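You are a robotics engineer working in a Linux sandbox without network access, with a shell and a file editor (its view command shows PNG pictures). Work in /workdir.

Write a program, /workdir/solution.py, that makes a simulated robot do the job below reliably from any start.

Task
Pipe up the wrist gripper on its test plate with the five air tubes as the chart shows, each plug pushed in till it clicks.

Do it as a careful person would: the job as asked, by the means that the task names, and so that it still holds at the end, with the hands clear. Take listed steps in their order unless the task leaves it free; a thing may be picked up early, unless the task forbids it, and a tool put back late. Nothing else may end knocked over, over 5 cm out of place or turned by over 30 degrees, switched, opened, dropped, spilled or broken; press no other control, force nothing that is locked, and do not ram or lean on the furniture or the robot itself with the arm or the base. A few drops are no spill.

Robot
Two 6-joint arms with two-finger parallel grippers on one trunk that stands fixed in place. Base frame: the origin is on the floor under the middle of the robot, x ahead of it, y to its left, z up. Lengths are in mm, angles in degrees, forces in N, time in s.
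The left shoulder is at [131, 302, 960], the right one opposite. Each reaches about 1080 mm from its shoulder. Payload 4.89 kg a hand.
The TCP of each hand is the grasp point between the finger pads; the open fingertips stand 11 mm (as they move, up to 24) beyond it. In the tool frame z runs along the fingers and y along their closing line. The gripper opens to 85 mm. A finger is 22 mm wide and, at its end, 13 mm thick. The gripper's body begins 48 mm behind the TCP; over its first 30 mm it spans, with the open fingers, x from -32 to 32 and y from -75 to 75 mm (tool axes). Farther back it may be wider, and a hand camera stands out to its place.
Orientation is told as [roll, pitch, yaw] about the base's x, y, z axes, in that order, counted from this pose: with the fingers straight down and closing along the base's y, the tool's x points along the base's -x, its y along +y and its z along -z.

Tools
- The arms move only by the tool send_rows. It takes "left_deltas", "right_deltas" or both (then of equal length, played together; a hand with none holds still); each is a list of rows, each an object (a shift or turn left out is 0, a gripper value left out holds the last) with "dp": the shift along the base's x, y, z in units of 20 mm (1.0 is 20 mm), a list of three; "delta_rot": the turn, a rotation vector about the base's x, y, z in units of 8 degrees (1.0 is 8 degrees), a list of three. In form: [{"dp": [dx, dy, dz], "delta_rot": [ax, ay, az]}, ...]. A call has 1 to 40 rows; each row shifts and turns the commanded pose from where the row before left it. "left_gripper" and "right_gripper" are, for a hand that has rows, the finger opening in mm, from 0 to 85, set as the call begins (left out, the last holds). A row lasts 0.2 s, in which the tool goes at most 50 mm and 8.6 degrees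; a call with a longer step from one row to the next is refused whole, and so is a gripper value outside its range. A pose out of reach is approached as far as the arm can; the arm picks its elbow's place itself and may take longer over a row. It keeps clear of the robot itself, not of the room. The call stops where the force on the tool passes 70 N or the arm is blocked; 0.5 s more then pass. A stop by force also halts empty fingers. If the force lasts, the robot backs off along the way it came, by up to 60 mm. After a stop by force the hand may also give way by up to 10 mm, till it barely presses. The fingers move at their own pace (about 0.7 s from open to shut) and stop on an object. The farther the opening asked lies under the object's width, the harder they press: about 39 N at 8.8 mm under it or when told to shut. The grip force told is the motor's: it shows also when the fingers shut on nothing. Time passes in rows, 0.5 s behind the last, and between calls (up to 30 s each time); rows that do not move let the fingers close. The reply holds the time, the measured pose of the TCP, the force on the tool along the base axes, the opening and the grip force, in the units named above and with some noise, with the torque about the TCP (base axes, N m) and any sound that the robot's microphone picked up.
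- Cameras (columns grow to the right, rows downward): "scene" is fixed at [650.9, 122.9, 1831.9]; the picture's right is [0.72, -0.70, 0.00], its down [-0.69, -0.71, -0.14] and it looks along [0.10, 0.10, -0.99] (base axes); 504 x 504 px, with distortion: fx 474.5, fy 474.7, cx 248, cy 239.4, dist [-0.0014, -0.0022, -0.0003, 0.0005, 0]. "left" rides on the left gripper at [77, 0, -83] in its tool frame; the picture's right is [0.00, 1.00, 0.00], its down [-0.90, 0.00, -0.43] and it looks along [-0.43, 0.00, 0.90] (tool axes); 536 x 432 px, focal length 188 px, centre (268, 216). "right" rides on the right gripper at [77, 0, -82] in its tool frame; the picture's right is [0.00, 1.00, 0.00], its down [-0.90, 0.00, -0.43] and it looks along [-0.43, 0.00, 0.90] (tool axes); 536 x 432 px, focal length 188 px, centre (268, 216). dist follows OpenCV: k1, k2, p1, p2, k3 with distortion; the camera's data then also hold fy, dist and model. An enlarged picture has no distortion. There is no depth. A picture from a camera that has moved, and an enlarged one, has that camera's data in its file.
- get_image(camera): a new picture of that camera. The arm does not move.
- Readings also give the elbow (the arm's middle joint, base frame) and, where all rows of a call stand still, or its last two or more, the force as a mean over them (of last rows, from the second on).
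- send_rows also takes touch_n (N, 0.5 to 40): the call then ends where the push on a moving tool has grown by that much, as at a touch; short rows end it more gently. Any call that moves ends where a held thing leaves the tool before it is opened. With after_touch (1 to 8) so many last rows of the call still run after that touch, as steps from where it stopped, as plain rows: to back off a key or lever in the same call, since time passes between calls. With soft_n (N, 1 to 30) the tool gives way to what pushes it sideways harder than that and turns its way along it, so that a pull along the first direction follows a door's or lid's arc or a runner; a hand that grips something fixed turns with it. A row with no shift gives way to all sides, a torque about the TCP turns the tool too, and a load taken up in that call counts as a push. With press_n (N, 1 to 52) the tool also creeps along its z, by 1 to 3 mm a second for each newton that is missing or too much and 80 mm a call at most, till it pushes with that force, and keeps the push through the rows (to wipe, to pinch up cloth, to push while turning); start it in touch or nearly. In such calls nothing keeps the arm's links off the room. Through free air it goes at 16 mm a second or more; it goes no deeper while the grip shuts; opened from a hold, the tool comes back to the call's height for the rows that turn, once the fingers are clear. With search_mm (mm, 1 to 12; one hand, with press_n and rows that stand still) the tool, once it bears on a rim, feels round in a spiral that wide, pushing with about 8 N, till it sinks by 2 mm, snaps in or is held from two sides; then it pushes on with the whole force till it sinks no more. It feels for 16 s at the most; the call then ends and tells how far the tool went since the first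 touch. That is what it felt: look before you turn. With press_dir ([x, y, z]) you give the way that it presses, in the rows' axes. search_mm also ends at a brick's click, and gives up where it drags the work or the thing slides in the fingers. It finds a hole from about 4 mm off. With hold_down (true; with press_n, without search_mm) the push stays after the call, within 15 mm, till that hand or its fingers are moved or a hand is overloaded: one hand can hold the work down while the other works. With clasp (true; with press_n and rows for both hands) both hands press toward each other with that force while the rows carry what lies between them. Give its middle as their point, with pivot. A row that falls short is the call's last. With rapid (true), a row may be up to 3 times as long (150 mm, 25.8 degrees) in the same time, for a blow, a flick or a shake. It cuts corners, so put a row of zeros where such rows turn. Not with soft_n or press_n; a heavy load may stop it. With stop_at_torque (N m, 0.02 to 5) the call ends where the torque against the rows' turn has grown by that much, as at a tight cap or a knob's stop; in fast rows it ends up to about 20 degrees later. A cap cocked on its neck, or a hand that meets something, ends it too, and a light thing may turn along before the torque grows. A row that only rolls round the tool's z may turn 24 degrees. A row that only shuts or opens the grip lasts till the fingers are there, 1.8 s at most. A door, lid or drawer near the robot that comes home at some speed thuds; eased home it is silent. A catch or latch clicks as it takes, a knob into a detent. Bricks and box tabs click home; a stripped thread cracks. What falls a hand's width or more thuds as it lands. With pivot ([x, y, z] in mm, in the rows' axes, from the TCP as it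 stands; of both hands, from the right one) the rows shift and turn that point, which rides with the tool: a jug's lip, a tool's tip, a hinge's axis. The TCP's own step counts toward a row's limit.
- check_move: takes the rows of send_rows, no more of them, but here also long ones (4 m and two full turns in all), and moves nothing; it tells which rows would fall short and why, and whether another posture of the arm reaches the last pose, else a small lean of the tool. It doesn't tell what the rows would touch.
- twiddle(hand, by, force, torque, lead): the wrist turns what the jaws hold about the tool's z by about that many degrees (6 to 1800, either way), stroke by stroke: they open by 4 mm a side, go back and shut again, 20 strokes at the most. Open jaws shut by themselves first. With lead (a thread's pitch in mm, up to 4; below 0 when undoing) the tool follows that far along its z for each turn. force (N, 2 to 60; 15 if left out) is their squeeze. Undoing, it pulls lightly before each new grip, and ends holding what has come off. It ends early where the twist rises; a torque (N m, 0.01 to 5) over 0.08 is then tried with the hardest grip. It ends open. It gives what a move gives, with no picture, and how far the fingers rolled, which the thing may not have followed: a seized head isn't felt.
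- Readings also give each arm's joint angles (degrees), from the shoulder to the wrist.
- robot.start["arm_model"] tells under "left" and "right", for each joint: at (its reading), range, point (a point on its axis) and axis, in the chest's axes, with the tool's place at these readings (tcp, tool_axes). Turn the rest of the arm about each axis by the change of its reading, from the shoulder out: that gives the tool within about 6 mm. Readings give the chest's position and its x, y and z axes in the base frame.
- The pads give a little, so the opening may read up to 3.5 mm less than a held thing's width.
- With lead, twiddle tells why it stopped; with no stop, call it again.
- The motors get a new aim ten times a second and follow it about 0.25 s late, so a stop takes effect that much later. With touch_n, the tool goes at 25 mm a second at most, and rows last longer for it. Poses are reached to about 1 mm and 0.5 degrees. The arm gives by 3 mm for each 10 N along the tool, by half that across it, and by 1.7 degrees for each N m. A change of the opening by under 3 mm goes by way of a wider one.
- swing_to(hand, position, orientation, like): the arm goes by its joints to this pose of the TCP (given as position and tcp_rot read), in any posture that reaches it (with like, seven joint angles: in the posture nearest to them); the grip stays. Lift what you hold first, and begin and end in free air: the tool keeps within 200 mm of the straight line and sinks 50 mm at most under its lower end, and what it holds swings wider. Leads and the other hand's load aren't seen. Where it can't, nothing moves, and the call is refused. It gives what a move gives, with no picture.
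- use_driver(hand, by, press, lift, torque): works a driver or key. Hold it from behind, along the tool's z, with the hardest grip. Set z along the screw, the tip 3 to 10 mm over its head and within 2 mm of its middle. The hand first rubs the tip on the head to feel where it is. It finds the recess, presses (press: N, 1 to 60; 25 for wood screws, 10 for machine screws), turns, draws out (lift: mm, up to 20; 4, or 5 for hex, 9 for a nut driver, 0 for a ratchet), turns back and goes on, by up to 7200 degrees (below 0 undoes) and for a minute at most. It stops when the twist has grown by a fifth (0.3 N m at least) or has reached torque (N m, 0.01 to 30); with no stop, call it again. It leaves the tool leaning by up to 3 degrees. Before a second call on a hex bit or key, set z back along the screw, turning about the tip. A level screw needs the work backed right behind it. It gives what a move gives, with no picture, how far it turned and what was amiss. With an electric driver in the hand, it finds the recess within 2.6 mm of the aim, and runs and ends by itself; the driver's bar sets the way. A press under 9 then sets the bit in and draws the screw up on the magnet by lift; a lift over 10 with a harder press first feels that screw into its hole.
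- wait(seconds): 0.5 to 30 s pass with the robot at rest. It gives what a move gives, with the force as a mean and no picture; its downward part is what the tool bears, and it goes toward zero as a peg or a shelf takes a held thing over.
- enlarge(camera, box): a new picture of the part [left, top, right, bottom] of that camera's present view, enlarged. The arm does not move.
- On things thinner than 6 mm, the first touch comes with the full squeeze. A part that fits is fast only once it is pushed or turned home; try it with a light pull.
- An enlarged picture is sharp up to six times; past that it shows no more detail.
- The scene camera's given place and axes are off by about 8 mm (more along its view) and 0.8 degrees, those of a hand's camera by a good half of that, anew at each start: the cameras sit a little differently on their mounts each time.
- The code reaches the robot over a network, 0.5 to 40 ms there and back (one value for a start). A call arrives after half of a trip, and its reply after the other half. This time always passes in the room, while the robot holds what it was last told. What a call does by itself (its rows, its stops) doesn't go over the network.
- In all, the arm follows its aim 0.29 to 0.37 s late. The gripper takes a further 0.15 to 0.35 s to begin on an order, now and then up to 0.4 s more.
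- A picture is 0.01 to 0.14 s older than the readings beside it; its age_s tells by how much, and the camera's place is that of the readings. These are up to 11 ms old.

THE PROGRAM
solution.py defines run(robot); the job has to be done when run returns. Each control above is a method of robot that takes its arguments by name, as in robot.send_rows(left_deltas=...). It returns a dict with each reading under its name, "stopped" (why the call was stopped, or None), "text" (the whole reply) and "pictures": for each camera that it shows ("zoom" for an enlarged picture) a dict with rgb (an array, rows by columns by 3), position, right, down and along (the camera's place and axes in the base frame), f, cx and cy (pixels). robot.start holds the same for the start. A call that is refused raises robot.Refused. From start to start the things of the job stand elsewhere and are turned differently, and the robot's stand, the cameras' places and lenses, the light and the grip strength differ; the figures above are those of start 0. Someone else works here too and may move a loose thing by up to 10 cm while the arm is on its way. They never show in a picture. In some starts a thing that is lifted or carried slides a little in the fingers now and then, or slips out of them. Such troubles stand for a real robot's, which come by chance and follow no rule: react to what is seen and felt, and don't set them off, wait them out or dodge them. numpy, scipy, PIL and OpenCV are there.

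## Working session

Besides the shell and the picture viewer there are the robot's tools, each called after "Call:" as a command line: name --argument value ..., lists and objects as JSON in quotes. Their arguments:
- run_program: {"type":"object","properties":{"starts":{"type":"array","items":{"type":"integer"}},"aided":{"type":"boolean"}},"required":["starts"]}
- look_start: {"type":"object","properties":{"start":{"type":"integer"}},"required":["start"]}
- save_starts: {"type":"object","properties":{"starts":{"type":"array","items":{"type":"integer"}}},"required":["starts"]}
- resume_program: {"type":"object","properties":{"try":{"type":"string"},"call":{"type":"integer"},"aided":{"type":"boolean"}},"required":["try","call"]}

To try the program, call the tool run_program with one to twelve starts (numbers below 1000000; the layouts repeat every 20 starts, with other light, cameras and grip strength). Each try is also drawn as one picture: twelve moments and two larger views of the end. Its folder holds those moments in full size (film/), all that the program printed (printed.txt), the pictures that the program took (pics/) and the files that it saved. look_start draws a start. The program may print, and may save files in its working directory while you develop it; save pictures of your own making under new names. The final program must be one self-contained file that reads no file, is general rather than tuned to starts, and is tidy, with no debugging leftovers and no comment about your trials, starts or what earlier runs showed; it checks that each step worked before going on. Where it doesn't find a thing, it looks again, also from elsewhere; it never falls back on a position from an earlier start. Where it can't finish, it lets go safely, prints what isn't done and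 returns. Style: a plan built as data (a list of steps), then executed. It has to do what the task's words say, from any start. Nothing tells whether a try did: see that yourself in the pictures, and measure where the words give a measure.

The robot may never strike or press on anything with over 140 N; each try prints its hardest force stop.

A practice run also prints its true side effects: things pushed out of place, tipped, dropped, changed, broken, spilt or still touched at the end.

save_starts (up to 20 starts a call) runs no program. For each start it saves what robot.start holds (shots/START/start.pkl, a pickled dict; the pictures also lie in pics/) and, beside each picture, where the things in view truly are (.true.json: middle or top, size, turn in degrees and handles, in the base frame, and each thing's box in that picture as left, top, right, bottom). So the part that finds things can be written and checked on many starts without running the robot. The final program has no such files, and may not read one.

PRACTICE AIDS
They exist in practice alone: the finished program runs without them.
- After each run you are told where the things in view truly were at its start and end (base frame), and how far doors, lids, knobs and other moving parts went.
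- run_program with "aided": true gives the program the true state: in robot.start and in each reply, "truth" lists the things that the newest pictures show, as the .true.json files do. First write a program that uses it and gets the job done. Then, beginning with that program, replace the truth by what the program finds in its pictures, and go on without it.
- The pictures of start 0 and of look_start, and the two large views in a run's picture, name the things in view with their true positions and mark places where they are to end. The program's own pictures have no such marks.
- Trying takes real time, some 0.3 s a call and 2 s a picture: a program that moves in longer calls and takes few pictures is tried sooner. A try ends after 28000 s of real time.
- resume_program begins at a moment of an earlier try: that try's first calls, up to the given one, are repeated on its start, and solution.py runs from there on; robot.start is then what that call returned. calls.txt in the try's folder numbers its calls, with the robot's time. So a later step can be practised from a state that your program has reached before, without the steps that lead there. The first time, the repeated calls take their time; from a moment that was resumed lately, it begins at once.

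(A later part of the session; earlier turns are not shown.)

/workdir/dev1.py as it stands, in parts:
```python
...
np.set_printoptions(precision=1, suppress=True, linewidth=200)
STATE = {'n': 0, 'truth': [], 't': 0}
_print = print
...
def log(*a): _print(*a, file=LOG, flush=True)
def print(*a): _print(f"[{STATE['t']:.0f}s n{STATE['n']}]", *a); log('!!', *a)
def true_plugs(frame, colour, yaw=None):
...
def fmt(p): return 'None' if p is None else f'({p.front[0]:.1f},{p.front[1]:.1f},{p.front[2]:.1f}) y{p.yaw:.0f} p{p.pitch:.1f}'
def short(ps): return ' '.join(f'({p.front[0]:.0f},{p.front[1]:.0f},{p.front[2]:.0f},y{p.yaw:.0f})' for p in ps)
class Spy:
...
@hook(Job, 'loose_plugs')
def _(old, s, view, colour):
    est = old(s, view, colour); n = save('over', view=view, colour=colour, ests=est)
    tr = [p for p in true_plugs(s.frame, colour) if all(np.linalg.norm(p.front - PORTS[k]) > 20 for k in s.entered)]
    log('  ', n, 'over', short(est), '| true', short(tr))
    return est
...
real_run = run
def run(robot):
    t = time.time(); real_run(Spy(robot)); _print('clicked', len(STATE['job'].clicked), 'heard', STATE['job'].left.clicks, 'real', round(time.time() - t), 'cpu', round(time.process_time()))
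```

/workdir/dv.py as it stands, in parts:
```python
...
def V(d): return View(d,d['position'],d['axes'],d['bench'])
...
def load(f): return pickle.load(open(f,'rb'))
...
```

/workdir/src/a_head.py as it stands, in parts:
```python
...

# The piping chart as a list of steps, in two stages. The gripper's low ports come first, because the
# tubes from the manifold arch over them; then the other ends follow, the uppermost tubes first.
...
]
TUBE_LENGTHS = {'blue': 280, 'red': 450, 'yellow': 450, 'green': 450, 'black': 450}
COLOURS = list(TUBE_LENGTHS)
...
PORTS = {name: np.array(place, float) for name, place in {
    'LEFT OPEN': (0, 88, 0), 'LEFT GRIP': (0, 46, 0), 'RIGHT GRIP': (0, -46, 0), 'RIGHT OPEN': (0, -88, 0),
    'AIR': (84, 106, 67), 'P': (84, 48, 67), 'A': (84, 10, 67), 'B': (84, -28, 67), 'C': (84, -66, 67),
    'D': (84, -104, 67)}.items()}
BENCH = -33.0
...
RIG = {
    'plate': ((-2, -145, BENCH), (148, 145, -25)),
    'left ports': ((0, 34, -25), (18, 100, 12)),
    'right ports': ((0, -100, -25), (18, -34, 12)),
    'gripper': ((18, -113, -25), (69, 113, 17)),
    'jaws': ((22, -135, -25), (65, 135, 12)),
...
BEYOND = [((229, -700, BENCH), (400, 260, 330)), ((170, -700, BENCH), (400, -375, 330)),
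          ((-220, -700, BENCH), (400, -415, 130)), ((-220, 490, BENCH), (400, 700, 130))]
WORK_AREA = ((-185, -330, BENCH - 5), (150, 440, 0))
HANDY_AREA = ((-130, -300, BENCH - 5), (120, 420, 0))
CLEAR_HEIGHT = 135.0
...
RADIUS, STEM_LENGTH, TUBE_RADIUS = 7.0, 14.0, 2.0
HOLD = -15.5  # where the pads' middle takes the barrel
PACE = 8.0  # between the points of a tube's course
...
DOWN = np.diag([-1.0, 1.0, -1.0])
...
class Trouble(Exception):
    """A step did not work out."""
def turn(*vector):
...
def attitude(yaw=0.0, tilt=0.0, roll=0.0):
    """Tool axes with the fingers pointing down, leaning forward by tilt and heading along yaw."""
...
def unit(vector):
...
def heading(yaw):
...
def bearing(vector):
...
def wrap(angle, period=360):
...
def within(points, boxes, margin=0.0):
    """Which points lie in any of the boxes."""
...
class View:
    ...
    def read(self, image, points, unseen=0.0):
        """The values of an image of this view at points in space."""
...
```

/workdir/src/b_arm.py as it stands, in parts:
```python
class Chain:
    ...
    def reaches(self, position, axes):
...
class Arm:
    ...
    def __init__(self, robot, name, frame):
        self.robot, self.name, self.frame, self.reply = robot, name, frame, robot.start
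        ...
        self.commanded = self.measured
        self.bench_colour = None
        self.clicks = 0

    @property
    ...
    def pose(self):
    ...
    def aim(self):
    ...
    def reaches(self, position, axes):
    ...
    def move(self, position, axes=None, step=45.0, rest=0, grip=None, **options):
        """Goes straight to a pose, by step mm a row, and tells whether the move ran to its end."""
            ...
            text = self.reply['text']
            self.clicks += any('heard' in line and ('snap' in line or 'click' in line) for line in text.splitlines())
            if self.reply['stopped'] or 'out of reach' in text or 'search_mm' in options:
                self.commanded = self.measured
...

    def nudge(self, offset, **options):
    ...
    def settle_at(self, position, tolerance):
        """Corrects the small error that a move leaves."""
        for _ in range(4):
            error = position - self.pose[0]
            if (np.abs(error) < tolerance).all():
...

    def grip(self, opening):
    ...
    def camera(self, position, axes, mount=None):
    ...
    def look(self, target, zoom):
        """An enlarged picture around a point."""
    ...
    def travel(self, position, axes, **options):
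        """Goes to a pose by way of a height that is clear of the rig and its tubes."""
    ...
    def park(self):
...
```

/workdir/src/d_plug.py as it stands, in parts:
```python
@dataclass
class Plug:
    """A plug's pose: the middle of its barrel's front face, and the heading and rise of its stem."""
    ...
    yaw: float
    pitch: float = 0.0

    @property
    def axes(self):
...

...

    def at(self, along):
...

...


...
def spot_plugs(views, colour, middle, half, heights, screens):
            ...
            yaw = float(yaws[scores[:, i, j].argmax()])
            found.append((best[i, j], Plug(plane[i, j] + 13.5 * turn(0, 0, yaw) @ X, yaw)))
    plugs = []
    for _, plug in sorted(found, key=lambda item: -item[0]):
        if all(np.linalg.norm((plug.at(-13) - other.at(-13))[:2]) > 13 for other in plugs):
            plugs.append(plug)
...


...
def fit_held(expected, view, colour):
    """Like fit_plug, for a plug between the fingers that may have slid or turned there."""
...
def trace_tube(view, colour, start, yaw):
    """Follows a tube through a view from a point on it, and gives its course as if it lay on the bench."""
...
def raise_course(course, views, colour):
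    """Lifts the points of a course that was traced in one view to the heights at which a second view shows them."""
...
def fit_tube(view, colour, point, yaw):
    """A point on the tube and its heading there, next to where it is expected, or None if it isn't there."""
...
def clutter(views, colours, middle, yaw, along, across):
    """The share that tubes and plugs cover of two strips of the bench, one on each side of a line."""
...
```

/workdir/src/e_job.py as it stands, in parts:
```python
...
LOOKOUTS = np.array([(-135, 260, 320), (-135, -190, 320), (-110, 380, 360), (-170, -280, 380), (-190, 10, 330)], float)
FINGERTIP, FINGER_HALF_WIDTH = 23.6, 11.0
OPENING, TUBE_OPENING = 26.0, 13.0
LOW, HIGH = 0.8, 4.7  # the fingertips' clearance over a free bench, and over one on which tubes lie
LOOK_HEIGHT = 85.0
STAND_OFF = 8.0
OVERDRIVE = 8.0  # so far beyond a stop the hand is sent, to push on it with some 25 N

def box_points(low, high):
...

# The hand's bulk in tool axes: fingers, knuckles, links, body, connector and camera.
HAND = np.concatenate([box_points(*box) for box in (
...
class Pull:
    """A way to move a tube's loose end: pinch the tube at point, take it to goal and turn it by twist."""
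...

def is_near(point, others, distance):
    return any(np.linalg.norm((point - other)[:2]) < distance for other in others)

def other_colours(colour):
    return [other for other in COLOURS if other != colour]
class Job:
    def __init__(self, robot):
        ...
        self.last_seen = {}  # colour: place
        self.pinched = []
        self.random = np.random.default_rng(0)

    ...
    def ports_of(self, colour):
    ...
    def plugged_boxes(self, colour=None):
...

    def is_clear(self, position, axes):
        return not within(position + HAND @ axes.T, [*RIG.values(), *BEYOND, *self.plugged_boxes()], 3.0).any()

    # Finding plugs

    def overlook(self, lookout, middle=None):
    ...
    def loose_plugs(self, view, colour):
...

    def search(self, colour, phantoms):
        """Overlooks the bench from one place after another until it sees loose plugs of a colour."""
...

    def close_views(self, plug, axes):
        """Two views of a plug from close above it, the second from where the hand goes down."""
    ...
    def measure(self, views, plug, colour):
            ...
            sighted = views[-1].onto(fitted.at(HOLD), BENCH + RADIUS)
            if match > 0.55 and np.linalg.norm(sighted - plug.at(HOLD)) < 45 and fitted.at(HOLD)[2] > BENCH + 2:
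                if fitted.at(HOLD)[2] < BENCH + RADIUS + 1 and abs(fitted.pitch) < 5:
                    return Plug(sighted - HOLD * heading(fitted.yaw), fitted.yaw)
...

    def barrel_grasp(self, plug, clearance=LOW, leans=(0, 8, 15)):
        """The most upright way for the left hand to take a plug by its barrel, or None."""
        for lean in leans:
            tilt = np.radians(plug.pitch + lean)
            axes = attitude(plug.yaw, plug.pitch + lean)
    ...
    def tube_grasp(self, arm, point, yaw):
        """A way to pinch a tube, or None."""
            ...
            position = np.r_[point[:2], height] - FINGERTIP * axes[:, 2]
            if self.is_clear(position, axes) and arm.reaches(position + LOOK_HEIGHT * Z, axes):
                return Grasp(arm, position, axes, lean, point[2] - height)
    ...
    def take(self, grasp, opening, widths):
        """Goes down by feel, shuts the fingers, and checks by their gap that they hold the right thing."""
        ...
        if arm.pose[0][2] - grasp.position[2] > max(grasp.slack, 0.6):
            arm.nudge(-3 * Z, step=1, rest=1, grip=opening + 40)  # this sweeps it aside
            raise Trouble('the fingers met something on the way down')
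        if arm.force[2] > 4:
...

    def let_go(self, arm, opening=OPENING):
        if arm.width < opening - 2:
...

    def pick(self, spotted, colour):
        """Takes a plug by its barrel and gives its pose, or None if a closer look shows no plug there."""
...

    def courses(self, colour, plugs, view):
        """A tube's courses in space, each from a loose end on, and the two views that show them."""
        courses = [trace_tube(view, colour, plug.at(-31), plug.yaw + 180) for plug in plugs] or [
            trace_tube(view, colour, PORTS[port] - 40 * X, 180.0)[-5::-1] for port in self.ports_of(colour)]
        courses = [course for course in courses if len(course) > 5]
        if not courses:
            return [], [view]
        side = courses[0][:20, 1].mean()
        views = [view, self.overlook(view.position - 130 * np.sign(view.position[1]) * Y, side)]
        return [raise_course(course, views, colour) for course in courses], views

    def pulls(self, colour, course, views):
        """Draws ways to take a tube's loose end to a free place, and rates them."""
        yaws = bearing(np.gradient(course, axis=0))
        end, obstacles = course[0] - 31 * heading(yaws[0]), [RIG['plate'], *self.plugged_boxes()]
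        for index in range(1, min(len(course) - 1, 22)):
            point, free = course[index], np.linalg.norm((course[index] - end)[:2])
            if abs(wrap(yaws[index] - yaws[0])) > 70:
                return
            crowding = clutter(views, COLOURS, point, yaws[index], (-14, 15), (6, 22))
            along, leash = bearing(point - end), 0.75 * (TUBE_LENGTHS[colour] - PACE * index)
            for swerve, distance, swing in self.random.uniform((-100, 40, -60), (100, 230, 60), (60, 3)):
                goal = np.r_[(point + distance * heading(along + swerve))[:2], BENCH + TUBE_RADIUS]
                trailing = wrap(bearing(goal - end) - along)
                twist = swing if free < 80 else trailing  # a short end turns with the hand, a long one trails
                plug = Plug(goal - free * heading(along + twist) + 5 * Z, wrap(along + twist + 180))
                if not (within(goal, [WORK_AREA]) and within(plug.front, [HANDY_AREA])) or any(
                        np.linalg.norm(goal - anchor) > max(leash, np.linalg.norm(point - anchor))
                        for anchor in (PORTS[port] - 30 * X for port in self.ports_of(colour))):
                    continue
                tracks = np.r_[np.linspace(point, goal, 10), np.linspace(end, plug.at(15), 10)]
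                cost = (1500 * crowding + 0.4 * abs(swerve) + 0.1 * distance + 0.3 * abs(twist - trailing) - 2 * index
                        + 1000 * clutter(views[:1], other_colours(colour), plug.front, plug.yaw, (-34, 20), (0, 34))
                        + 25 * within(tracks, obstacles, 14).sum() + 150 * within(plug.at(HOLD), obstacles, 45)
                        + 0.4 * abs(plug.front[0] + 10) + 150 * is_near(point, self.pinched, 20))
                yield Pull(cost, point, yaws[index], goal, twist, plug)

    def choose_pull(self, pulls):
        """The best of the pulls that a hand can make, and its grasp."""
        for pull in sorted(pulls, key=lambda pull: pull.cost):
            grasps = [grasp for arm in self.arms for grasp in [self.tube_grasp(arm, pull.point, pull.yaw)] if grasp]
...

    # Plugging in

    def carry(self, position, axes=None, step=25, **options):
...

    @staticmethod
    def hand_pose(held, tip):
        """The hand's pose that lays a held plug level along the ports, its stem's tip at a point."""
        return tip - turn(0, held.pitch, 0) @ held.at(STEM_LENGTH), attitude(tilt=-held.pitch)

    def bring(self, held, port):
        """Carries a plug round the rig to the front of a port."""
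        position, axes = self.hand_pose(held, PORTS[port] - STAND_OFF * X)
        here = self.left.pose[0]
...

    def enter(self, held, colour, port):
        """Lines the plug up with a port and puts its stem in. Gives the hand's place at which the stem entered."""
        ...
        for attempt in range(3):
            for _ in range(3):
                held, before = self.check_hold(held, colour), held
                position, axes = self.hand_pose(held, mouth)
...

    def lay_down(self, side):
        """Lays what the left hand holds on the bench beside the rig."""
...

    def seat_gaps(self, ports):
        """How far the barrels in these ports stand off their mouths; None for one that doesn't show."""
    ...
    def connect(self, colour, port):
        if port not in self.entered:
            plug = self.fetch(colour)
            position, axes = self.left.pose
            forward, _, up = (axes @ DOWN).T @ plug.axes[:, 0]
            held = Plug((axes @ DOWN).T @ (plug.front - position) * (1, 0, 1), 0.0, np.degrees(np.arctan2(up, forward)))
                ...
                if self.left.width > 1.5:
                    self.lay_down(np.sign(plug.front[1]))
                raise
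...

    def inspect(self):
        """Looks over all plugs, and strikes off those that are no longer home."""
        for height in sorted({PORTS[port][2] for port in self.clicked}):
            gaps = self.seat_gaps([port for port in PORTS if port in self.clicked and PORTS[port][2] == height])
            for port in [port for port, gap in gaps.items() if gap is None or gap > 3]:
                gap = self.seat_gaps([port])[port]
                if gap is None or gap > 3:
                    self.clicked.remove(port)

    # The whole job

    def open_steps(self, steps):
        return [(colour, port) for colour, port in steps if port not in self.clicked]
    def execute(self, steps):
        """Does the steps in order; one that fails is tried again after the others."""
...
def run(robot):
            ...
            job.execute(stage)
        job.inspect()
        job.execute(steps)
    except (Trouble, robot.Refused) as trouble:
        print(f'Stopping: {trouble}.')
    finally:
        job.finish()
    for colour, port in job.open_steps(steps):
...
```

```bash
cd /workdir && cp -r src src_v2 && python3 - <<'EOF'
import re
def sub(path, old, new, count=1):
    s=open(path).read()
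    assert s.count(old)>=1, (path, old)
    open(path,'w').write(s.replace(old,new,count))
sub('src/a_head.py', open('src/a_head.py').read().split('# The piping chart')[1].split('TUBE_LENGTHS =')[0],
""" as a list of stages, each a list of steps. A tube arches from the manifold over the gripper's
# ports, so those that it will cover come first. No loose end is left lying where the next tubes are drawn across.
PLAN = [
    [('yellow', 'RIGHT OPEN'), ('red', 'RIGHT GRIP'), ('yellow', 'B'), ('red', 'A')],
    [('green', 'LEFT GRIP'), ('green', 'C')],
    [('black', 'LEFT OPEN'), ('black', 'D')],
    [('blue', 'AIR'), ('blue', 'P')],
]
""")
sub('src/b_arm.py', "        self.clicks = 0\n", "        self.clicks = self.pops = 0\n")
sub('src/b_arm.py', """            self.clicks += any('heard' in line and ('snap' in line or 'click' in line) for line in text.splitlines())
""", """            sounds = ' '.join(line for line in text.splitlines() if 'heard' in line)
            self.clicks += 'snap' in sounds or 'click' in sounds
            self.pops += 'pop' in sounds
""")
sub('src/d_plug.py', "    pitch: float = 0.0\n", "    pitch: float = 0.0\n    score: float = 0.0  # how clearly it shows: about 1 for a plug in full view\n")
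sub('src/d_plug.py', "            found.append((best[i, j], Plug(plane[i, j] + 13.5 * turn(0, 0, yaw) @ X, yaw)))", "            found.append(Plug(plane[i, j] + 13.5 * heading(yaw), yaw, score=best[i, j]))")
sub('src/d_plug.py', "    for _, plug in sorted(found, key=lambda item: -item[0]):\n        if all(np.linalg.norm((plug", "    for plug in sorted(found, key=lambda plug: -plug.score):\n        if all(np.linalg.norm((plug")

s=open('src/e_job.py').read()
def rep(old,new):
    global s
    assert s.count(old)==1,(s.count(old),old)
    s=s.replace(old,new)
def between(a,b,new):
    global s
    i=s.index(a);j=s.index(b,i);s=s[:i]+new+s[j:]
rep("LOOK_HEIGHT = 85.0\n","LOOK_HEIGHT = 85.0\nSHED_HEIGHT = 230.0  # no loop of tube that clings to a finger can follow it so high\n")
between("# The hand's bulk in tool","@dataclass\nclass Grasp",'''def hand_bulk(opening):
    """Points that fill the hand, in tool axes: fingers, knuckles, links, body, connector and camera."""
    finger, knuckle, link = opening / 2 + np.array([13, 33, 63])
    return np.concatenate([box_points(*box) for box in (
        ((-11, -finger, -13), (11, finger, FINGERTIP)), ((-13, -knuckle, -36), (13, knuckle, -13)),
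        ((-14, -link, -95), (14, link, -36)), ((-38, -40, -160), (38, 40, -50)), ((-57, -25, -120), (-35, 25, -85)),
        ((62, -22, -117), (97, 22, -84)))])


HANDS = {opening: hand_bulk(opening) for opening in (OPENING, TUBE_OPENING)}


''')
between("def is_near","def other_colours",'''def count_near(point, others, distance):
    return sum(np.linalg.norm((point - other)[:2]) < distance for other in others)


''')
rep("        self.pinched = []\n","        self.pinched = []  # places at which tubes have been pulled\n        self.leans = LEANS  # those with which the hand reaches the present step's port\n")
rep("LOOK_HEIGHT = 85.0\n","LEANS = (0, 5, 10, 15)  # how far the hand may lean forward against a plug that it takes\nLOOK_HEIGHT = 85.0\n")
between("    def is_clear","    # Finding plugs",'''    def is_clear(self, position, axes, opening=OPENING):
        return not within(position + HANDS[opening] @ axes.T, [*RIG.values(), *BEYOND, *self.plugged_boxes()], 3.0).any()

''')
between("    def search","    def close_views",'''    def search(self, colour, tried):
        """Overlooks the bench from one place after another until it sees the loose plugs of a colour.

        What was tried in vain counts for less each time. Gives the likeliest plugs and the view that shows them.
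        """
        side, best = self.last_seen.get(colour, self.left.aim[0])[1], (-1,)
        for count, lookout in enumerate([*sorted(LOOKOUTS[:2], key=lambda place: abs(place[1] - side)), *LOOKOUTS[2:]]):
            view = self.overlook(lookout)
            ranks = [(plug.score - 0.2 * count_near(plug.front, tried, 15), plug) for plug in self.loose_plugs(view, colour)]
            ranks = sorted((rank for rank in ranks if rank[0] > 0.5), key=lambda rank: -rank[0])
            plugs = [plug for _, plug in ranks[:2 - len(self.ports_of(colour))]]
            best = max(best, (ranks[0][0] if ranks else 0, plugs, view), key=lambda sighting: sighting[0])
            if best[0] > (0.5 if count else 0.9):
                self.last_seen[colour] = best[1][0].front
                break
        return best[1:]

''')
rep("""            if match > 0.55 and np.linalg.norm(sighted - plug.at(HOLD)) < 45 and fitted.at(HOLD)[2] > BENCH + 2:
""","""            if (match > 0.5 and np.linalg.norm(sighted - plug.at(HOLD)) < 45 and abs(fitted.pitch) < 35
                    and 2 < fitted.at(HOLD)[2] - BENCH < 60):
""")
rep("def barrel_grasp(self, plug, clearance=LOW, leans=(0, 8, 15)):","def barrel_grasp(self, plug, clearance=LOW):")
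rep("        for lean in leans:\n            tilt","        for lean in self.leans:\n            tilt")
rep("            if self.is_clear(position, axes) and arm.reaches(position + LOOK_HEIGHT * Z, axes):","            if self.is_clear(position, axes, TUBE_OPENING) and arm.reaches(position + LOOK_HEIGHT * Z, axes):")
rep("""            arm.nudge(-3 * Z, step=1, rest=1, grip=opening + 40)  # this sweeps it aside
""","")
between("    def let_go","    def pick",'''    @staticmethod
    def let_go(arm, opening=OPENING, height=CLEAR_HEIGHT):
        if arm.width < opening - 2:
            arm.grip(opening)
        if arm.aim[0][2] < height:
            arm.move([*arm.aim[0][:2], height], step=25)

''')
between("    def courses","    # Plugging in",'''    def courses(self, colour, plugs, view):
        """A tube's courses in space, each from a loose end on, and the two views that show them."""
        courses = [trace_tube(view, colour, plug.at(-31), plug.yaw + 180) for plug in plugs if plug.score > 0.8]
        if not courses:  # the loose end doesn't show, so the tube is followed from its port
            courses = [trace_tube(view, colour, PORTS[port] - 40 * X, 180.0) for port in self.ports_of(colour)]
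            courses = [course[-3::-1] for course in courses if len(course) * PACE > 0.75 * TUBE_LENGTHS[colour]]
        courses = [course for course in courses if len(course) > 5]
        if not courses:
            return [], [view]
        side = courses[0][:20, 1].mean()
        views = [view, self.overlook(view.position - 130 * np.sign(view.position[1]) * Y, side)]
        return [raise_course(course, views, colour) for course in courses], views

    def pulls(self, colour, course, views):
        """Draws ways to take a tube's loose end to a free place, and rates them."""
        yaws, others = bearing(np.gradient(course, axis=0)), other_colours(colour)
        end, obstacles = course[0] - 31 * heading(yaws[0]), [RIG['plate'], *self.plugged_boxes()]
        anchors = [PORTS[port] - 30 * X for port in self.ports_of(colour)]
        for index in range(1, min(len(course) - 1, 22, int(TUBE_LENGTHS[colour] / PACE / 2) + 1)):
            point, free = course[index], np.linalg.norm((course[index] - end)[:2])
            if not any(self.tube_grasp(arm, point, yaws[index]) for arm in self.arms):
                continue
            crowding = clutter(views, COLOURS, point, yaws[index], (-14, 15), (6, 22))
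            along, leash = bearing(point - end), 0.9 * (TUBE_LENGTHS[colour] - PACE * index)
            stiffness = np.clip(1.4 - free / 135, 0.2, 1)  # a short end turns with the hand, a long one trails
            for swerve, distance, swing in self.random.uniform((-110, 40, -60), (110, 230, 60), (100, 3)):
                goal = point + distance * heading(along + swerve)
                trailing = wrap(bearing(goal - end) - along)
                turned = trailing + stiffness * swing
                plug = Plug(goal - free * heading(along + turned), wrap(yaws[0] + turned + 180))
                plug.front[2] = BENCH + RADIUS
                if not (within(goal, [WORK_AREA]) and within(plug.front, [HANDY_AREA])) or any(
                        np.linalg.norm(goal - anchor) > max(leash, np.linalg.norm(point - anchor)) for anchor in anchors):
                    continue
                tracks = np.r_[np.linspace(point, goal, 10), np.linspace(end, plug.at(15), 10)]
                cost = (1500 * crowding + 0.4 * abs(swerve) + 0.1 * distance + 0.3 * abs(swing) - 2 * index
                        + 1000 * clutter(views[:1], others, plug.front, plug.yaw, (-34, 20), (0, 34))
                        + 15 * distance * clutter(views[:1], others, point, along + swerve, (0, distance), (0, 24))
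                        + 25 * within(tracks, obstacles, 14).sum() + 150 * within(plug.at(HOLD), obstacles, 45)
                        + 0.4 * abs(plug.front[0] + 10) + 150 * count_near(point, self.pinched, 20))
                yield Pull(cost, point, yaws[index], goal, trailing + swing, plug)

    def choose_pull(self, pulls):
        """The best of the pulls that a hand can make, and its grasp."""
        for pull in sorted(pulls, key=lambda pull: pull.cost):
            if not self.barrel_grasp(pull.plug):
                continue
            grasps = [grasp for arm in self.arms for grasp in [self.tube_grasp(arm, pull.point, pull.yaw)] if grasp]
            for grasp in sorted(grasps, key=lambda grasp: grasp.lean):
                way = [(grasp.position + 15 * Z + share * (pull.goal - pull.point),
                        turn(0, 0, share * pull.twist) @ grasp.axes) for share in (0.25, 0.5, 0.75, 1)]
                if (all(self.is_clear(*pose, TUBE_OPENING) for pose in way)
                        and grasp.arm.reaches(pull.goal + CLEAR_HEIGHT * Z, way[-1][1])):
                    return pull, grasp
        return None, None

    def drag(self, colour, plugs, view):
        """Pinches a tube and pulls its loose end to a free place. Tells whether it found a way."""
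        courses, views = self.courses(colour, plugs, view)
        pull, grasp = self.choose_pull([pull for course in courses for pull in self.pulls(colour, course, views)])
        if not pull:
            return False
        self.pinched.append(pull.point)
        arm, axes = grasp.arm, turn(0, 0, pull.twist) @ grasp.axes
        if arm is self.right:
            self.left.park()
        try:
            arm.travel(grasp.position + LOOK_HEIGHT * Z, grasp.axes, rest=1, grip=TUBE_OPENING)
            found = fit_tube(arm.look(pull.point, 2.5), colour, pull.point, pull.yaw)
            grasp = found and self.tube_grasp(arm, *found)
            if not grasp:
                raise Trouble('the tube is no longer there')
            self.take(grasp, TUBE_OPENING, (0.8, 5.5))
            arm.nudge(15 * Z)
            start = arm.aim[0]
            if arm.move(np.r_[pull.goal[:2], start[2]], axes, step=15, touch_n=10):
                arm.nudge(-11 * Z, step=10, touch_n=5)
            else:  # the tube has come taut
                arm.nudge(0.3 * (start - arm.aim[0]), step=15)
            self.last_seen[colour] = pull.plug.front
        finally:
            self.let_go(arm, TUBE_OPENING, SHED_HEIGHT if self.entered else CLEAR_HEIGHT)
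            if arm is self.right:
                arm.park()
        return True

    @staticmethod
    def inner_first(plugs):
        """Of a tube's two loose plugs the one next to the rig is to go in first: the other then trails outside."""
        if len(plugs) == 2 and ((plugs[1].front - plugs[0].front) @ plugs[0].axes[:, 1]) * plugs[0].front[1] < 0:
            return plugs[::-1]
        return plugs

    def fetch(self, colour):
        """Ends with a plug of this colour in the left hand, and gives its pose as it was taken."""
        tried = []
        for attempt in range(7):
            plugs, view = self.search(colour, tried)
            plugs = self.inner_first(plugs)[:1 if attempt < 3 else 2]
            options = [plug for plug in plugs if count_near(plug.front, tried, 15) < 2 and self.barrel_grasp(plug)]
            try:
                if options:
                    tried.append(options[0].front)
                    plug = self.pick(options[0], colour)
                    if plug:
                        return plug
                elif self.drag(colour, plugs, view):
                    tried = []
                elif plugs:
                    tried += [plug.front for plug in plugs]
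                else:
                    break
            except Trouble as trouble:
                print(f'Taking the {colour} tube: {trouble}.')
                self.let_go(self.left)
        raise Trouble(f'no {colour} plug could be taken')

''')
between("    def bring","    def enter",'''    def cruising_height(self, port):
        """The height at which the hand takes a plug over the tubes that are in, to a port."""
        return max(PORTS[other][2] for other in (port, *self.entered)) + 43

    def bring(self, held, port):
        """Carries a plug to the front of a port. It comes in from the side, so that the other end lags behind."""
        position, axes = self.hand_pose(held, PORTS[port] - STAND_OFF * X)
        here, height = self.left.pose[0], self.cruising_height(port)
        corner = np.array([position[0] - 12, here[1], height])
        self.carry((*here[:2], max(height, here[2] + 45)), step=15)
        if self.left.reaches(corner + 20 * X, axes):
            self.carry(corner, axes)
        self.carry((corner[0], position[1], height), axes)
        self.carry(position + 25 * Z, step=15)
        self.carry(position, step=5, touch_n=12)

    def check_hold(self, held, colour):
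        """Measures how the plug sits between the fingers now (hand axes: forward, left, up)."""
        arm = self.left
        view = arm.look(arm.pose[0] + arm.pose[1] @ DOWN @ held.at(-6), 6)
        view.position, view.axes = arm.camera(np.zeros(3), DOWN)
        fitted, match = fit_held(held, view, colour)
        if match < 0.5 or not -24 < fitted.pitch < 14:
            raise Trouble('the plug has slid too far in the fingers')
        shift = (fitted.at(STEM_LENGTH) - held.at(STEM_LENGTH)) * (1, 0, 1)
        sight = unit((held.at(STEM_LENGTH) - view.position) * (1, 0, 1))
        across = shift - (shift @ sight) * sight  # one view tells little about depth
        if np.linalg.norm(across) < 1.2 and np.linalg.norm(shift) < 4 and abs(fitted.pitch - held.pitch) < 3.5:
            return Plug(held.front + across, 0.0, held.pitch)
        return Plug(fitted.front * (1, 0, 1), 0.0, fitted.pitch)

''')
between("    def lay_down","    def seat_gaps",'''    def lay_down(self, port, side):
        """Lays what the left hand holds on the bench beside the rig."""
        arm, axes = self.left, attitude(50 * side)
        spot, height = np.array([-60, 200 * side, BENCH + FINGERTIP + 3]), self.cruising_height(port)
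        arm.move((arm.aim[0][0] - 5, arm.aim[0][1], max(height, arm.aim[0][2])), step=10)
        arm.move((*spot[:2], height), axes, step=25)
        arm.move(spot + 25 * Z, step=25)
        arm.move(spot, step=5, touch_n=5)

''')
rep("self.lay_down(np.sign(plug.front[1]))","self.lay_down(port, np.sign(plug.front[1]))")
rep("""        if port not in self.entered:
            plug = self.fetch(colour)
""","""        if port not in self.entered:
            self.leans = [lean for lean in LEANS if self.left.reaches(PORTS[port] + (13, 0, 18), attitude(tilt=lean))]
            plug = self.fetch(colour)
""")
between("    def inspect","    # The whole job",'''    def inspect(self):
        """Looks over all plugs, and strikes off those that are no longer home. Tubes may hide one that is."""
        def is_off(gap):
            return self.left.pops + self.right.pops > 0 if gap is None else gap > 3

        for height in sorted({PORTS[port][2] for port in self.clicked}):
            gaps = self.seat_gaps([port for port in PORTS if port in self.clicked and PORTS[port][2] == height])
            for port, gap in gaps.items():
                if is_off(gap) and is_off(self.seat_gaps([port])[port]):
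                    self.clicked.remove(port)

''')
rep("        for _ in range(4):\n            failed","        for _ in range(3):\n            failed")
rep("""        job.inspect()
        job.execute(steps)
""","""        job.inspect()
        for _ in range(2):
            if job.open_steps(steps):
                job.execute(steps)
                job.inspect()
""")
open('src/e_job.py','w').write(s)
sub('src/a_head.py',"WORK_AREA = ((-185, -330, BENCH - 5), (150, 440, 0))","WORK_AREA = ((-185, -330, BENCH - 5), (150, 440, 100))")
d=open('dev1.py').read()
d=d.replace("def print(*a): _print(f\"[{STATE['t']:.0f}s n{STATE['n']}]\", *a); log('!!', *a)","class Abort(BaseException): pass\ndef print(*a):\n    _print(f\"[{STATE['t']:.0f}s n{STATE['n']}]\", *a); log('!!', *a); STATE['bad'] = STATE.get('bad', 0) + 1")
d=d.replace("def _(old, s, view, colour):\n    est = old","def _(old, s, view, colour):\n    if STATE['t'] > MAXT or STATE.get('bad', 0) > MAXBAD: raise Abort\n    est = old")
d=d.replace("STATE = {","MAXT, MAXBAD = 900, 5\nSTATE = {")
d=d.replace("t = time.time(); real_run(Spy(robot)); _print","t = time.time()\n    try: real_run(Spy(robot))\n    except Abort: _print('ABORT')\n    _print")
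d=d.replace("y{p.yaw:.0f})' for p in ps)","y{p.yaw:.0f}' + (f',s{p.score:.2f})' if p.score else ')') for p in ps)")
open('dev1.py','w').write(d)
EOF
sh mk.sh dev1.py; rm -f log.txt; python3 - <<'EOF'
from w5 import *
import time
for port in PORTS: print(port,[lean for lean in LEANS if job.left.reaches(PORTS[port] + (13, 0, 18), attitude(tilt=lean))],end='; ')
print()
for f in sorted(glob.glob('runs/014_start2*/*_course.pkl')):
    if f[-14:-11] not in ('009','019','079','047','008','010','011','012'): continue
    d=load(f);job.entered=d['entered'];t=time.time()
    pulls=[p for c in d['courses'][:1] for p in job.pulls(d['colour'],c,[V(v) for v in d['views']])];p,g=job.choose_pull(pulls)
    print(f[5:],d['colour'],d['courses'][0][0],len(pulls),p and (g.arm.name,round(p.cost),p.point,p.goal,round(p.twist),fmt(p.plug)),round(time.time()-t,1))
EOF
```

```text
LEFT OPEN [0, 5, 10, 15]; LEFT GRIP [0, 5, 10, 15]; RIGHT GRIP [0, 5, 10, 15]; RIGHT OPEN [0, 5, 10, 15]; AIR [0, 5, 10, 15]; P [0, 5, 10, 15]; A [0, 5, 10, 15]; B [0, 5, 10, 15]; C [0, 5, 10, 15]; D [5, 10, 15]; 
014_start20/009_course.pkl black [ 151.8 -303.5  -25. ] 574 ('right', 3, array([  45.9, -259.8,  -31. ]), array([-140.8, -264.4,  -31. ]), 12, '(2.8,-287.5,-26.0) y-7 p0.0') 3.2
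014_start20/019_course.pkl green [ -21.  -138.8  -31. ] 815 ('left', 178, array([ -82.1, -101.1,  -31. ]), array([ -91.3, -140.1,  -31. ]), -34, '(-18.2,-212.3,-26.0) y-43 p0.0') 3.1
014_start20/079_course.pkl blue [ 72.5 150.6 -25. ] 72 ('left', 304, array([-22.8, 139.1, -19. ]), array([-11.5, 224.8, -19. ]), -17, '(106.0,176.6,-26.0) y-24 p0.0') 0.7
014_start23/009_course.pkl black [  79.4 -305.   -31. ] 429 ('right', 2, array([ -37.1, -331.1,  -31. ]), array([-132.2, -320.4,  -31. ]), 6, '(15.1,-292.2,-26.0) y21 p0.0') 2.3
014_start23/047_course.pkl blue [ 67.1 150.9 -21. ] 34 None 0.7
```

Call:
run_program --starts '[23,20]' --aided true

```text
start 23: the program ran to its end; ended at 355 s after 227 calls; force stops 0; side effects: none; picture: runs/017_start23/film.png
truly, at the start (base frame, mm): blue air tube middle [882.0, 495.0, 743.0]; blue tube plug middle [969.0, 469.0, 747.0], turned -118.0 degrees; blue tube plug middle [951.0, 436.0, 747.0], turned -118.0 degrees; red air tube middle [844.0, 409.0, 743.0]; red tube plug middle [959.0, 389.0, 747.0], turned -92.0 degrees; red tube plug middle [958.0, 351.0, 747.0], turned -92.0 degrees; yellow air tube middle [708.0, 354.0, 743.0]; yellow tube plug middle [828.0, 393.0, 747.0], turned -80.0 degrees; yellow tube plug middle [834.0, 356.0, 747.0], turned -80.0 degrees; green air tube middle [682.0, -86.0, 743.0]; green tube plug middle [783.0, -4.0, 747.0], turned -59.0 degrees; green tube plug middle [803.0, -37.0, 747.0], turned -59.0 degrees; black air tube middle [806.0, -192.0, 743.0]; black tube plug middle [910.0, -114.0, 747.0], turned -62.0 degrees; black tube plug middle [928.0, -147.0, 747.0], turned -62.0 degrees; star knob middle [745.0, -380.0, 887.0], turned -90.0 degrees
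truly, at the end (base frame, mm): blue air tube middle [882.0, 495.0, 743.0]; blue tube plug middle [969.0, 469.0, 747.0], turned -118.0 degrees; blue tube plug middle [951.0, 436.0, 747.0], turned -118.0 degrees; red air tube middle [660.0, 502.0, 743.0]; red tube plug middle [763.0, 452.0, 747.0], turned -99.0 degrees; red tube plug middle [768.0, 436.0, 747.0], turned -98.0 degrees; yellow air tube middle [754.0, 167.0, 777.0]; yellow tube plug middle [892.0, 152.0, 840.0], turned -90.0 degrees; yellow tube plug middle [808.0, 92.0, 773.0], turned -90.0 degrees; green air tube middle [682.0, -86.0, 743.0]; green tube plug middle [783.0, -4.0, 747.0], turned -59.0 degrees; green tube plug middle [803.0, -37.0, 747.0], turned -59.0 degrees; black air tube middle [806.0, -192.0, 743.0]; black tube plug middle [910.0, -114.0, 747.0], turned -62.0 degrees; black tube plug middle [928.0, -147.0, 747.0], turned -62.0 degrees; star knob middle [745.0, -380.0, 887.0], turned -90.0 degrees
[180s n12] Taking the red tube: the fingers met something on the way down.
[196s n14] Taking the red tube: the fingers met something on the way down.
[213s n16] Taking the red tube: the fingers met something on the way down.
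[233s n19] Taking the red tube: the fingers met something on the way down.
[284s n25] The red tube to RIGHT GRIP: no red plug could be taken.
[348s n30] Taking the red tube: the fingers met something on the way down.
ABORT
clicked 2 heard 2 real 567 cpu 43

start 20: the program ran to its end; ended at 918 s after 581 calls; force stops 0; side effects: none; picture: runs/017_start20/film.png
truly, at the start (base frame, mm): blue air tube middle [732.0, 520.0, 743.0]; blue tube plug middle [818.0, 548.0, 747.0], turned -84.0 degrees; blue tube plug middle [822.0, 510.0, 747.0], turned -84.0 degrees; red air tube middle [864.0, 475.0, 743.0]; red tube plug middle [988.0, 495.0, 747.0], turned -90.0 degrees; red tube plug middle [988.0, 457.0, 747.0], turned -90.0 degrees; yellow air tube middle [725.0, 432.0, 743.0]; yellow tube plug middle [847.0, 403.0, 747.0], turned -112.0 degrees; yellow tube plug middle [833.0, 367.0, 747.0], turned -112.0 degrees; green air tube middle [860.0, -14.0, 745.0]; green tube plug middle [981.0, 19.0, 747.0], turned -87.0 degrees; green tube plug middle [995.0, -24.0, 747.0], turned -87.0 degrees; black air tube middle [878.0, -56.0, 744.0]; black tube plug middle [1011.0, -96.0, 747.0], turned -114.0 degrees; black tube plug middle [986.0, -130.0, 747.0], turned -109.0 degrees; star knob middle [745.0, -380.0, 887.0], turned -90.0 degrees
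truly, at the end (base frame, mm): blue air tube middle [793.0, 293.0, 785.0]; blue tube plug middle [809.0, 397.0, 748.0], turned -21.0 degrees; blue tube plug middle [892.0, 286.0, 840.0], turned -90.0 degrees; red air tube middle [762.0, 207.0, 771.0]; red tube plug middle [892.0, 190.0, 840.0], turned -90.0 degrees; red tube plug middle [808.0, 134.0, 773.0], turned -90.0 degrees; yellow air tube middle [757.0, 169.0, 774.0]; yellow tube plug middle [892.0, 152.0, 840.0], turned -90.0 degrees; yellow tube plug middle [808.0, 92.0, 773.0], turned -90.0 degrees; green air tube middle [754.0, 138.0, 784.0]; green tube plug middle [892.0, 114.0, 840.0], turned 90.0 degrees; green tube plug middle [808.0, 226.0, 773.0], turned -90.0 degrees; black air tube middle [766.0, 152.0, 779.0]; black tube plug middle [924.0, 125.0, 766.0], turned -42.0 degrees; black tube plug middle [808.0, 268.0, 773.0], turned -89.0 degrees; star knob middle [745.0, -380.0, 887.0], turned -90.0 degrees
[278s n18] Taking the green tube: the fingers met something on the way down.
[296s n20] Taking the green tube: the fingers met something on the way down.
[595s n74] The black tube to D: no black plug could be taken.
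[726s n116] The black tube to D: no black plug could be taken.
[856s n158] The black tube to D: no black plug could be taken.
ABORT
clicked 8 heard 8 real 1618 cpu 126
```

```bash
cd /workdir && sed -n 1,32p runs/017_start23/log.txt | grep -v "push by" | cut -c1-170; python3 top2.py 017/23:1,4,5,7,9,11,12
```

```text
rig [815.7 180.  772.8] [0. 0. 0.] mounts [ 1.  -4.5  6.8 -0.4 -0.4 -0. ] [-3.7 -2.9  7.2 -0.7 -0.1 -0.1] [152.8 164.7 162.1] [164.3 175.  171.4] t 49.3
yellow RIGHT OPEN t 49.3 call 31
   1 over (22,217,-26,y15,s1.09) (28,180,-26,y15,s1.07) | true (20,214,-26,y10) (26,177,-26,y10)
   2 courses [(57, -27)]
      pull 1381 left cost 3 [-87.  157.9 -31. ] -> [-156.1  165.4] twist -3 plug (-39,173,-26,y1)
   3 tube [-87.  157.9 -31. ] -168 (array([-87. , 157.9, -31. ]), np.float64(-167.50000000000003))
      take left lean 0 at [-87.  157.9  -8.9] err [ 0.  -0.4  0.6] w 3.3 slack 1.5
   4 over (20,210,-26,y0,s1.15) (-8,150,-26,y0,s1.07) | true (18,209,-26,y-3) (-11,148,-26,y-4)
   5 close (-11.1,148.9,-26.0) y-4 p0.0 | true (-10.7,148.5,-25.8) y-4 p0.0 crowd 0.000
      take left lean 0 at [-26.6 150.   -8.5] err [-0.4 -0.3  0.2] w 14.0 slack 4.8
   6 held (15.9,0.0,-17.6) y0 p0.1 | est (14.9,-0.0,-16.7) y0 p-1.3 0.86 | true (15.5,-0.3,-17.1) y0 p0.1 w 14.0
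red RIGHT GRIP t 121.3 call 76
   7 over  | true (151,209,-26,y-2) (150,171,-26,y-2)
   8 over (156,208,-26,y0,s1.13) (154,171,-26,y0,s1.13) | true (151,209,-26,y-2) (150,171,-26,y-2)
   9 courses [(59, -27)]
      pull 1268 left cost -14 [ -8.6 233.8 -31. ] -> [-161.6  307. ] twist -8 plug (-2,232,-26,y-8)
   10 tube [ -8.6 233.8 -31. ] 163 (array([ -8.7, 233.4, -31. ]), np.float64(162.50000000000003))
      take left lean 0 at [ -8.7 233.4  -8.9] err [ 0.1 -0.4  0.6] w 3.3 slack 1.5
   11 over (-3,244,-26,y0,s1.05) (7,258,-26,y-15,s0.92) | true (4,261,-26,y-9) (-2,244,-26,y1)
   12 close (-1.1,244.2,-26.0) y2 p0.0 | true (-1.7,244.2,-25.8) y1 p0.0 crowd 0.345
      STOP 178.4 call 110 stopped in row 5 (left hand): the force on the tool changed by as much as was asked; the commanded pose now li
      take left lean 0 at [-16.6 243.7  -4.7] err [0.9 0.6 9.2] w 26.2 slack 1.0
!! Taking the red tube: the fingers met something on the way down.
   13 over (-2,244,-26,y0,s1.06) (7,258,-26,y-15,s0.92) | true (3,261,-26,y-9) (-2,244,-26,y1)
   14 close (-1.2,244.2,-26.0) y2 p0.0 | true (-1.7,244.2,-25.8) y1 p0.0 crowd 0.333
      STOP 194.6 call 123 stopped in row 5 (left hand): the force on the tool changed by as much as was asked; the commanded pose now li
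      take left lean 0 at [-16.7 243.8  -4.7] err [-0.4 -0.4  9.4] w 25.8 slack 1.0
!! Taking the red tube: the fingers met something on the way down.
   15 over (-3,244,-26,y0,s1.04) (6,259,-26,y-15,s0.93) | true (3,261,-26,y-9) (-2,244,-26,y1)
   16 close (3.2,260.6,-25.1) y-9 p-0.4 | true (3.3,260.8,-25.8) y-9 p0.0 crowd 0.394
```

View /workdir/v/a.png

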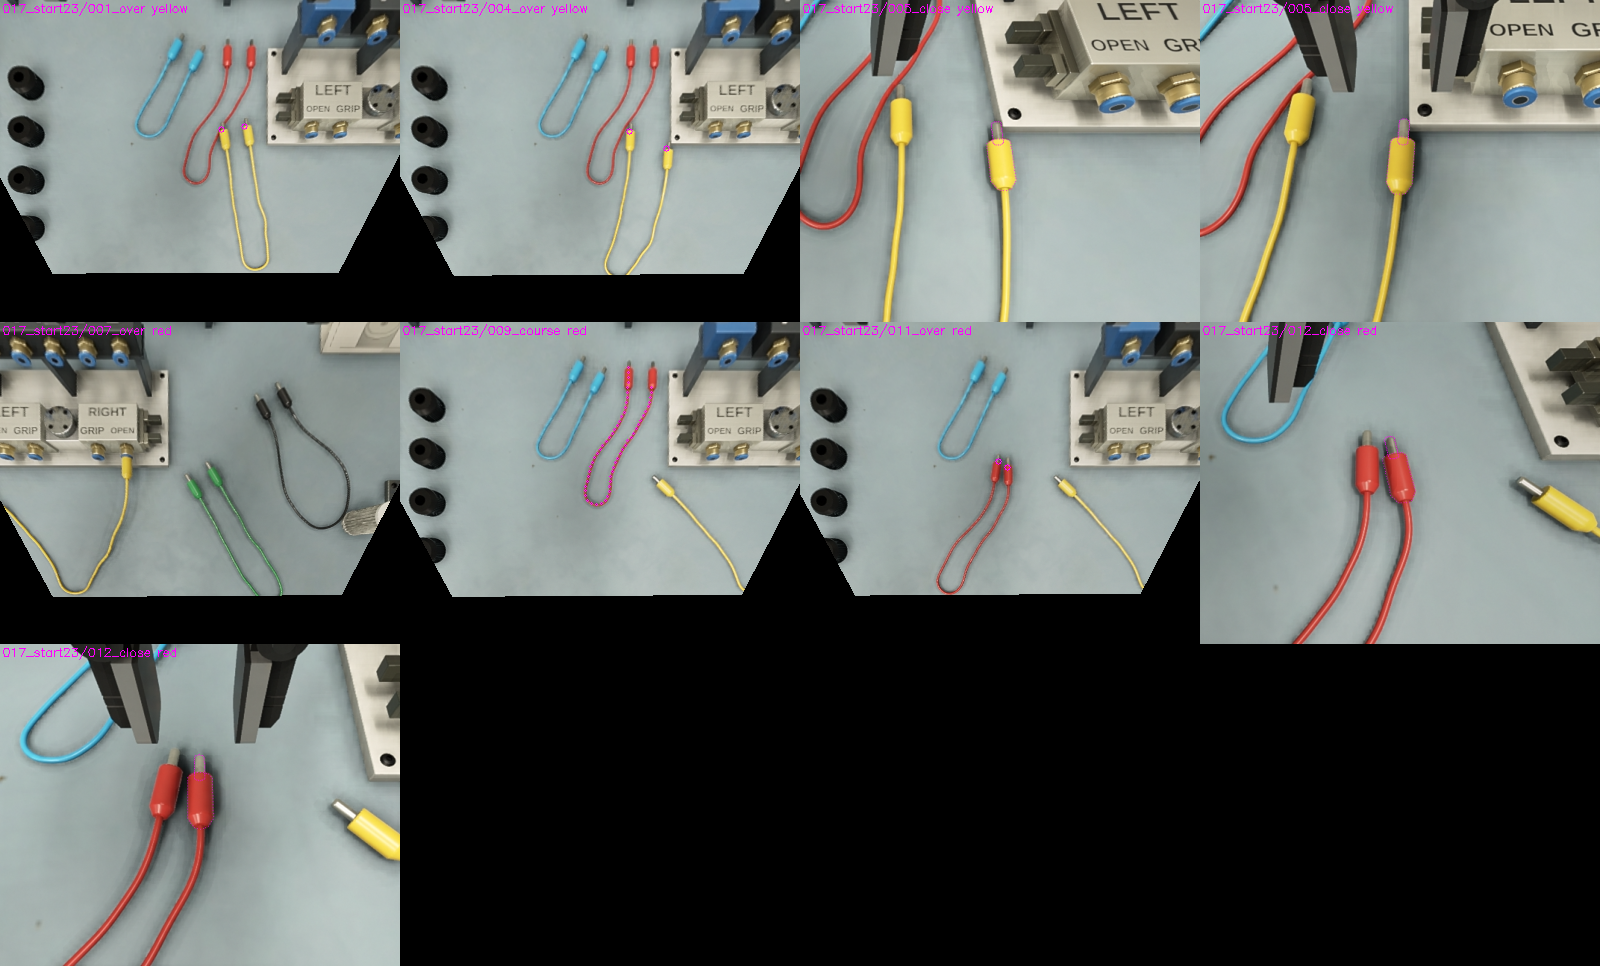

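```bash
cd /workdir && grep -v "push by\|held\|take left" runs/017_start20/log.txt | sed -n 2,56p | cut -c1-150; grep -A8 "^blue" runs/017_start20/log.txt | grep -v "push by\|held\|take left"| cut -c1-150
```

```text
yellow RIGHT OPEN t 48.6 call 31
   1 over (43,220,-26,y-15,s1.02) (28,186,-26,y-15,s1.00) | true (38,220,-26,y-22) (25,184,-26,y-22)
   2 close (24.2,184.7,-26.0) y-22 p0.0 | true (24.5,184.5,-25.9) y-22 p0.0 crowd 0.000
red RIGHT GRIP t 89.7 call 59
   4 over  | true (180,316,-26,y0) (180,278,-26,y0)
   5 over (183,315,-26,y0,s1.15) (183,278,-26,y0,s1.14) | true (180,316,-26,y0) (180,278,-26,y0)
   6 close (179.8,277.2,-26.0) y0 p0.0 | true (180.0,277.6,-25.9) y0 p0.0 crowd 0.000
yellow B t 137.8 call 91
   8 over (-32,167,-26,y45,s1.03) | true (-32,168,-26,y48)
   9 close (-31.3,168.2,-26.0) y48 p0.0 | true (-31.5,168.4,-25.9) y48 p0.0 crowd 0.000
red A t 182.9 call 122
   11 over (-56,216,-26,y60,s0.97) | true (-54,215,-26,y52)
   12 close (-53.7,214.7,-26.0) y52 p0.0 | true (-54.0,214.7,-25.9) y52 p0.0 crowd 0.000
green LEFT GRIP t 225.4 call 150
   14 over (189,-205,-26,y0,s1.11) (176,-161,-26,y0,s1.10) | true (173,-160,-26,y3) (187,-203,-26,y3)
   15 courses [(60, -29)]
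      pull 242 left cost 205 [ -17.2 -181.3  -31. ] -> [-136.5 -263.4] twist -2 plug (52,-210,-26,y14)
   16 tube [ -17.2 -181.3  -31. ] -158 (array([ -17.4, -180.9,  -31. ]), np.float64(-157.5))
   17 over (61,-218,-26,y15,s1.03) (45,-191,-26,y30,s1.01) | true (44,-193,-26,y23) (57,-218,-26,y22)
   18 close (43.5,-193.8,-26.0) y23 p0.0 | true (43.7,-193.4,-25.9) y23 p0.0 crowd 0.183
      STOP 275.2 call 183 stopped in row 6 (left hand): the force on the tool changed by as much as was asked; the commanded pose now li
!! Taking the green tube: the fingers met something on the way down.
   19 over (60,-219,-26,y15,s1.04) (46,-190,-26,y30,s1.01) | true (44,-193,-26,y23) (57,-218,-26,y22)
   20 close (43.5,-193.9,-26.0) y23 p0.0 | true (43.7,-193.4,-25.9) y23 p0.0 crowd 0.168
      STOP 293.5 call 198 stopped in row 6 (left hand): the force on the tool changed by as much as was asked; the commanded pose now li
!! Taking the green tube: the fingers met something on the way down.
   21 over (60,-219,-26,y15,s1.04) (46,-190,-26,y30,s1.01) | true (44,-193,-26,y23) (57,-218,-26,y22)
   22 close (57.1,-217.8,-26.0) y22 p0.0 | true (56.8,-217.5,-25.9) y22 p0.0 crowd 0.210
green C t 344.5 call 231
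   24 over (90,-153,-26,y0,s1.14) | true (69,-153,-26,y172)
   25 courses [(60, 13)]
      pull 712 left cost 154 [ -95.  -122.7  -27. ] -> [-132.  -171.8] twist -36 plug (54,-193,-26,y-6)
   26 tube [ -95.  -122.7  -27. ] 167 (array([ -95. , -122.7,  -27. ]), np.float64(162.578468590629))
   27 over (-40,-241,-26,y-45,s1.03) | true (-52,-228,-26,y131)
   28 close (-41.7,-239.8,-26.0) y-49 p0.0 | true (-41.4,-239.6,-25.9) y-49 p0.0 crowd 0.066
black LEFT OPEN t 416.4 call 276
   30 over (3,-312,-26,y-75,s1.11) | true (100,-28,-9,y-24) (2,-308,-26,y-76)
   31 close (2.4,-308.7,-26.0) y-76 p0.0 | true (2.3,-308.3,-25.9) y-76 p0.0 crowd 0.000
black D t 470.0 call 309
   33 over  | true (112,-50,-12,y48)
   34 over  | true (112,-50,-12,y48)
   35 over  | true (112,-50,-12,y48)
   36 over  | true (112,-50,-12,y48)
   37 over (171,-183,-26,y-180,s1.01) (228,235,-26,y30,s0.93) (226,-212,-26,y-30,s0.89) (228,209,-26,y15,s0.88) (232,-261,-26,y-45,s0.73) | true (112,
   38 courses [(40, -31)]
      pull 0 None
   39 over  | true (112,-50,-12,y48)
   40 over  | true (112,-50,-12,y48)
   41 over  | true (112,-50,-12,y48)
   42 over  | true (112,-50,-12,y48)
   43 over (176,-182,-26,y-180,s1.00) (228,237,-26,y30,s0.94) (220,-257,-26,y-90,s0.68) | true (112,-50,-12,y48)
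   44 courses []
      pull 0 None
   45 over  | true (112,-50,-12,y48)
   46 over  | true (112,-50,-12,y48)
blue AIR t 855.9 call 540
   159 over  | true (10,369,-26,y6) (14,331,-26,y6)
   160 over (15,329,-26,y0,s1.03) (14,368,-26,y0,s1.02) | true (10,369,-26,y6) (14,331,-26,y6)
   161 close (13.8,331.3,-26.0) y6 p0.0 | true (14.0,331.3,-25.9) y6 p0.0 crowd 0.000
blue P t 912.3 call 576
```

```bash
cd /workdir && python3 top2.py 017/20:8,11,14,17,24,27,30,33,34,37,160; ls runs/017_start20/film
```

```text
00_0s.png
01_42s.png
02_78s.png
03_102s.png
04_150s.png
05_212s.png
06_301s.png
07_416s.png
08_582s.png
09_688s.png
10_810s.png
11_918s.png
```

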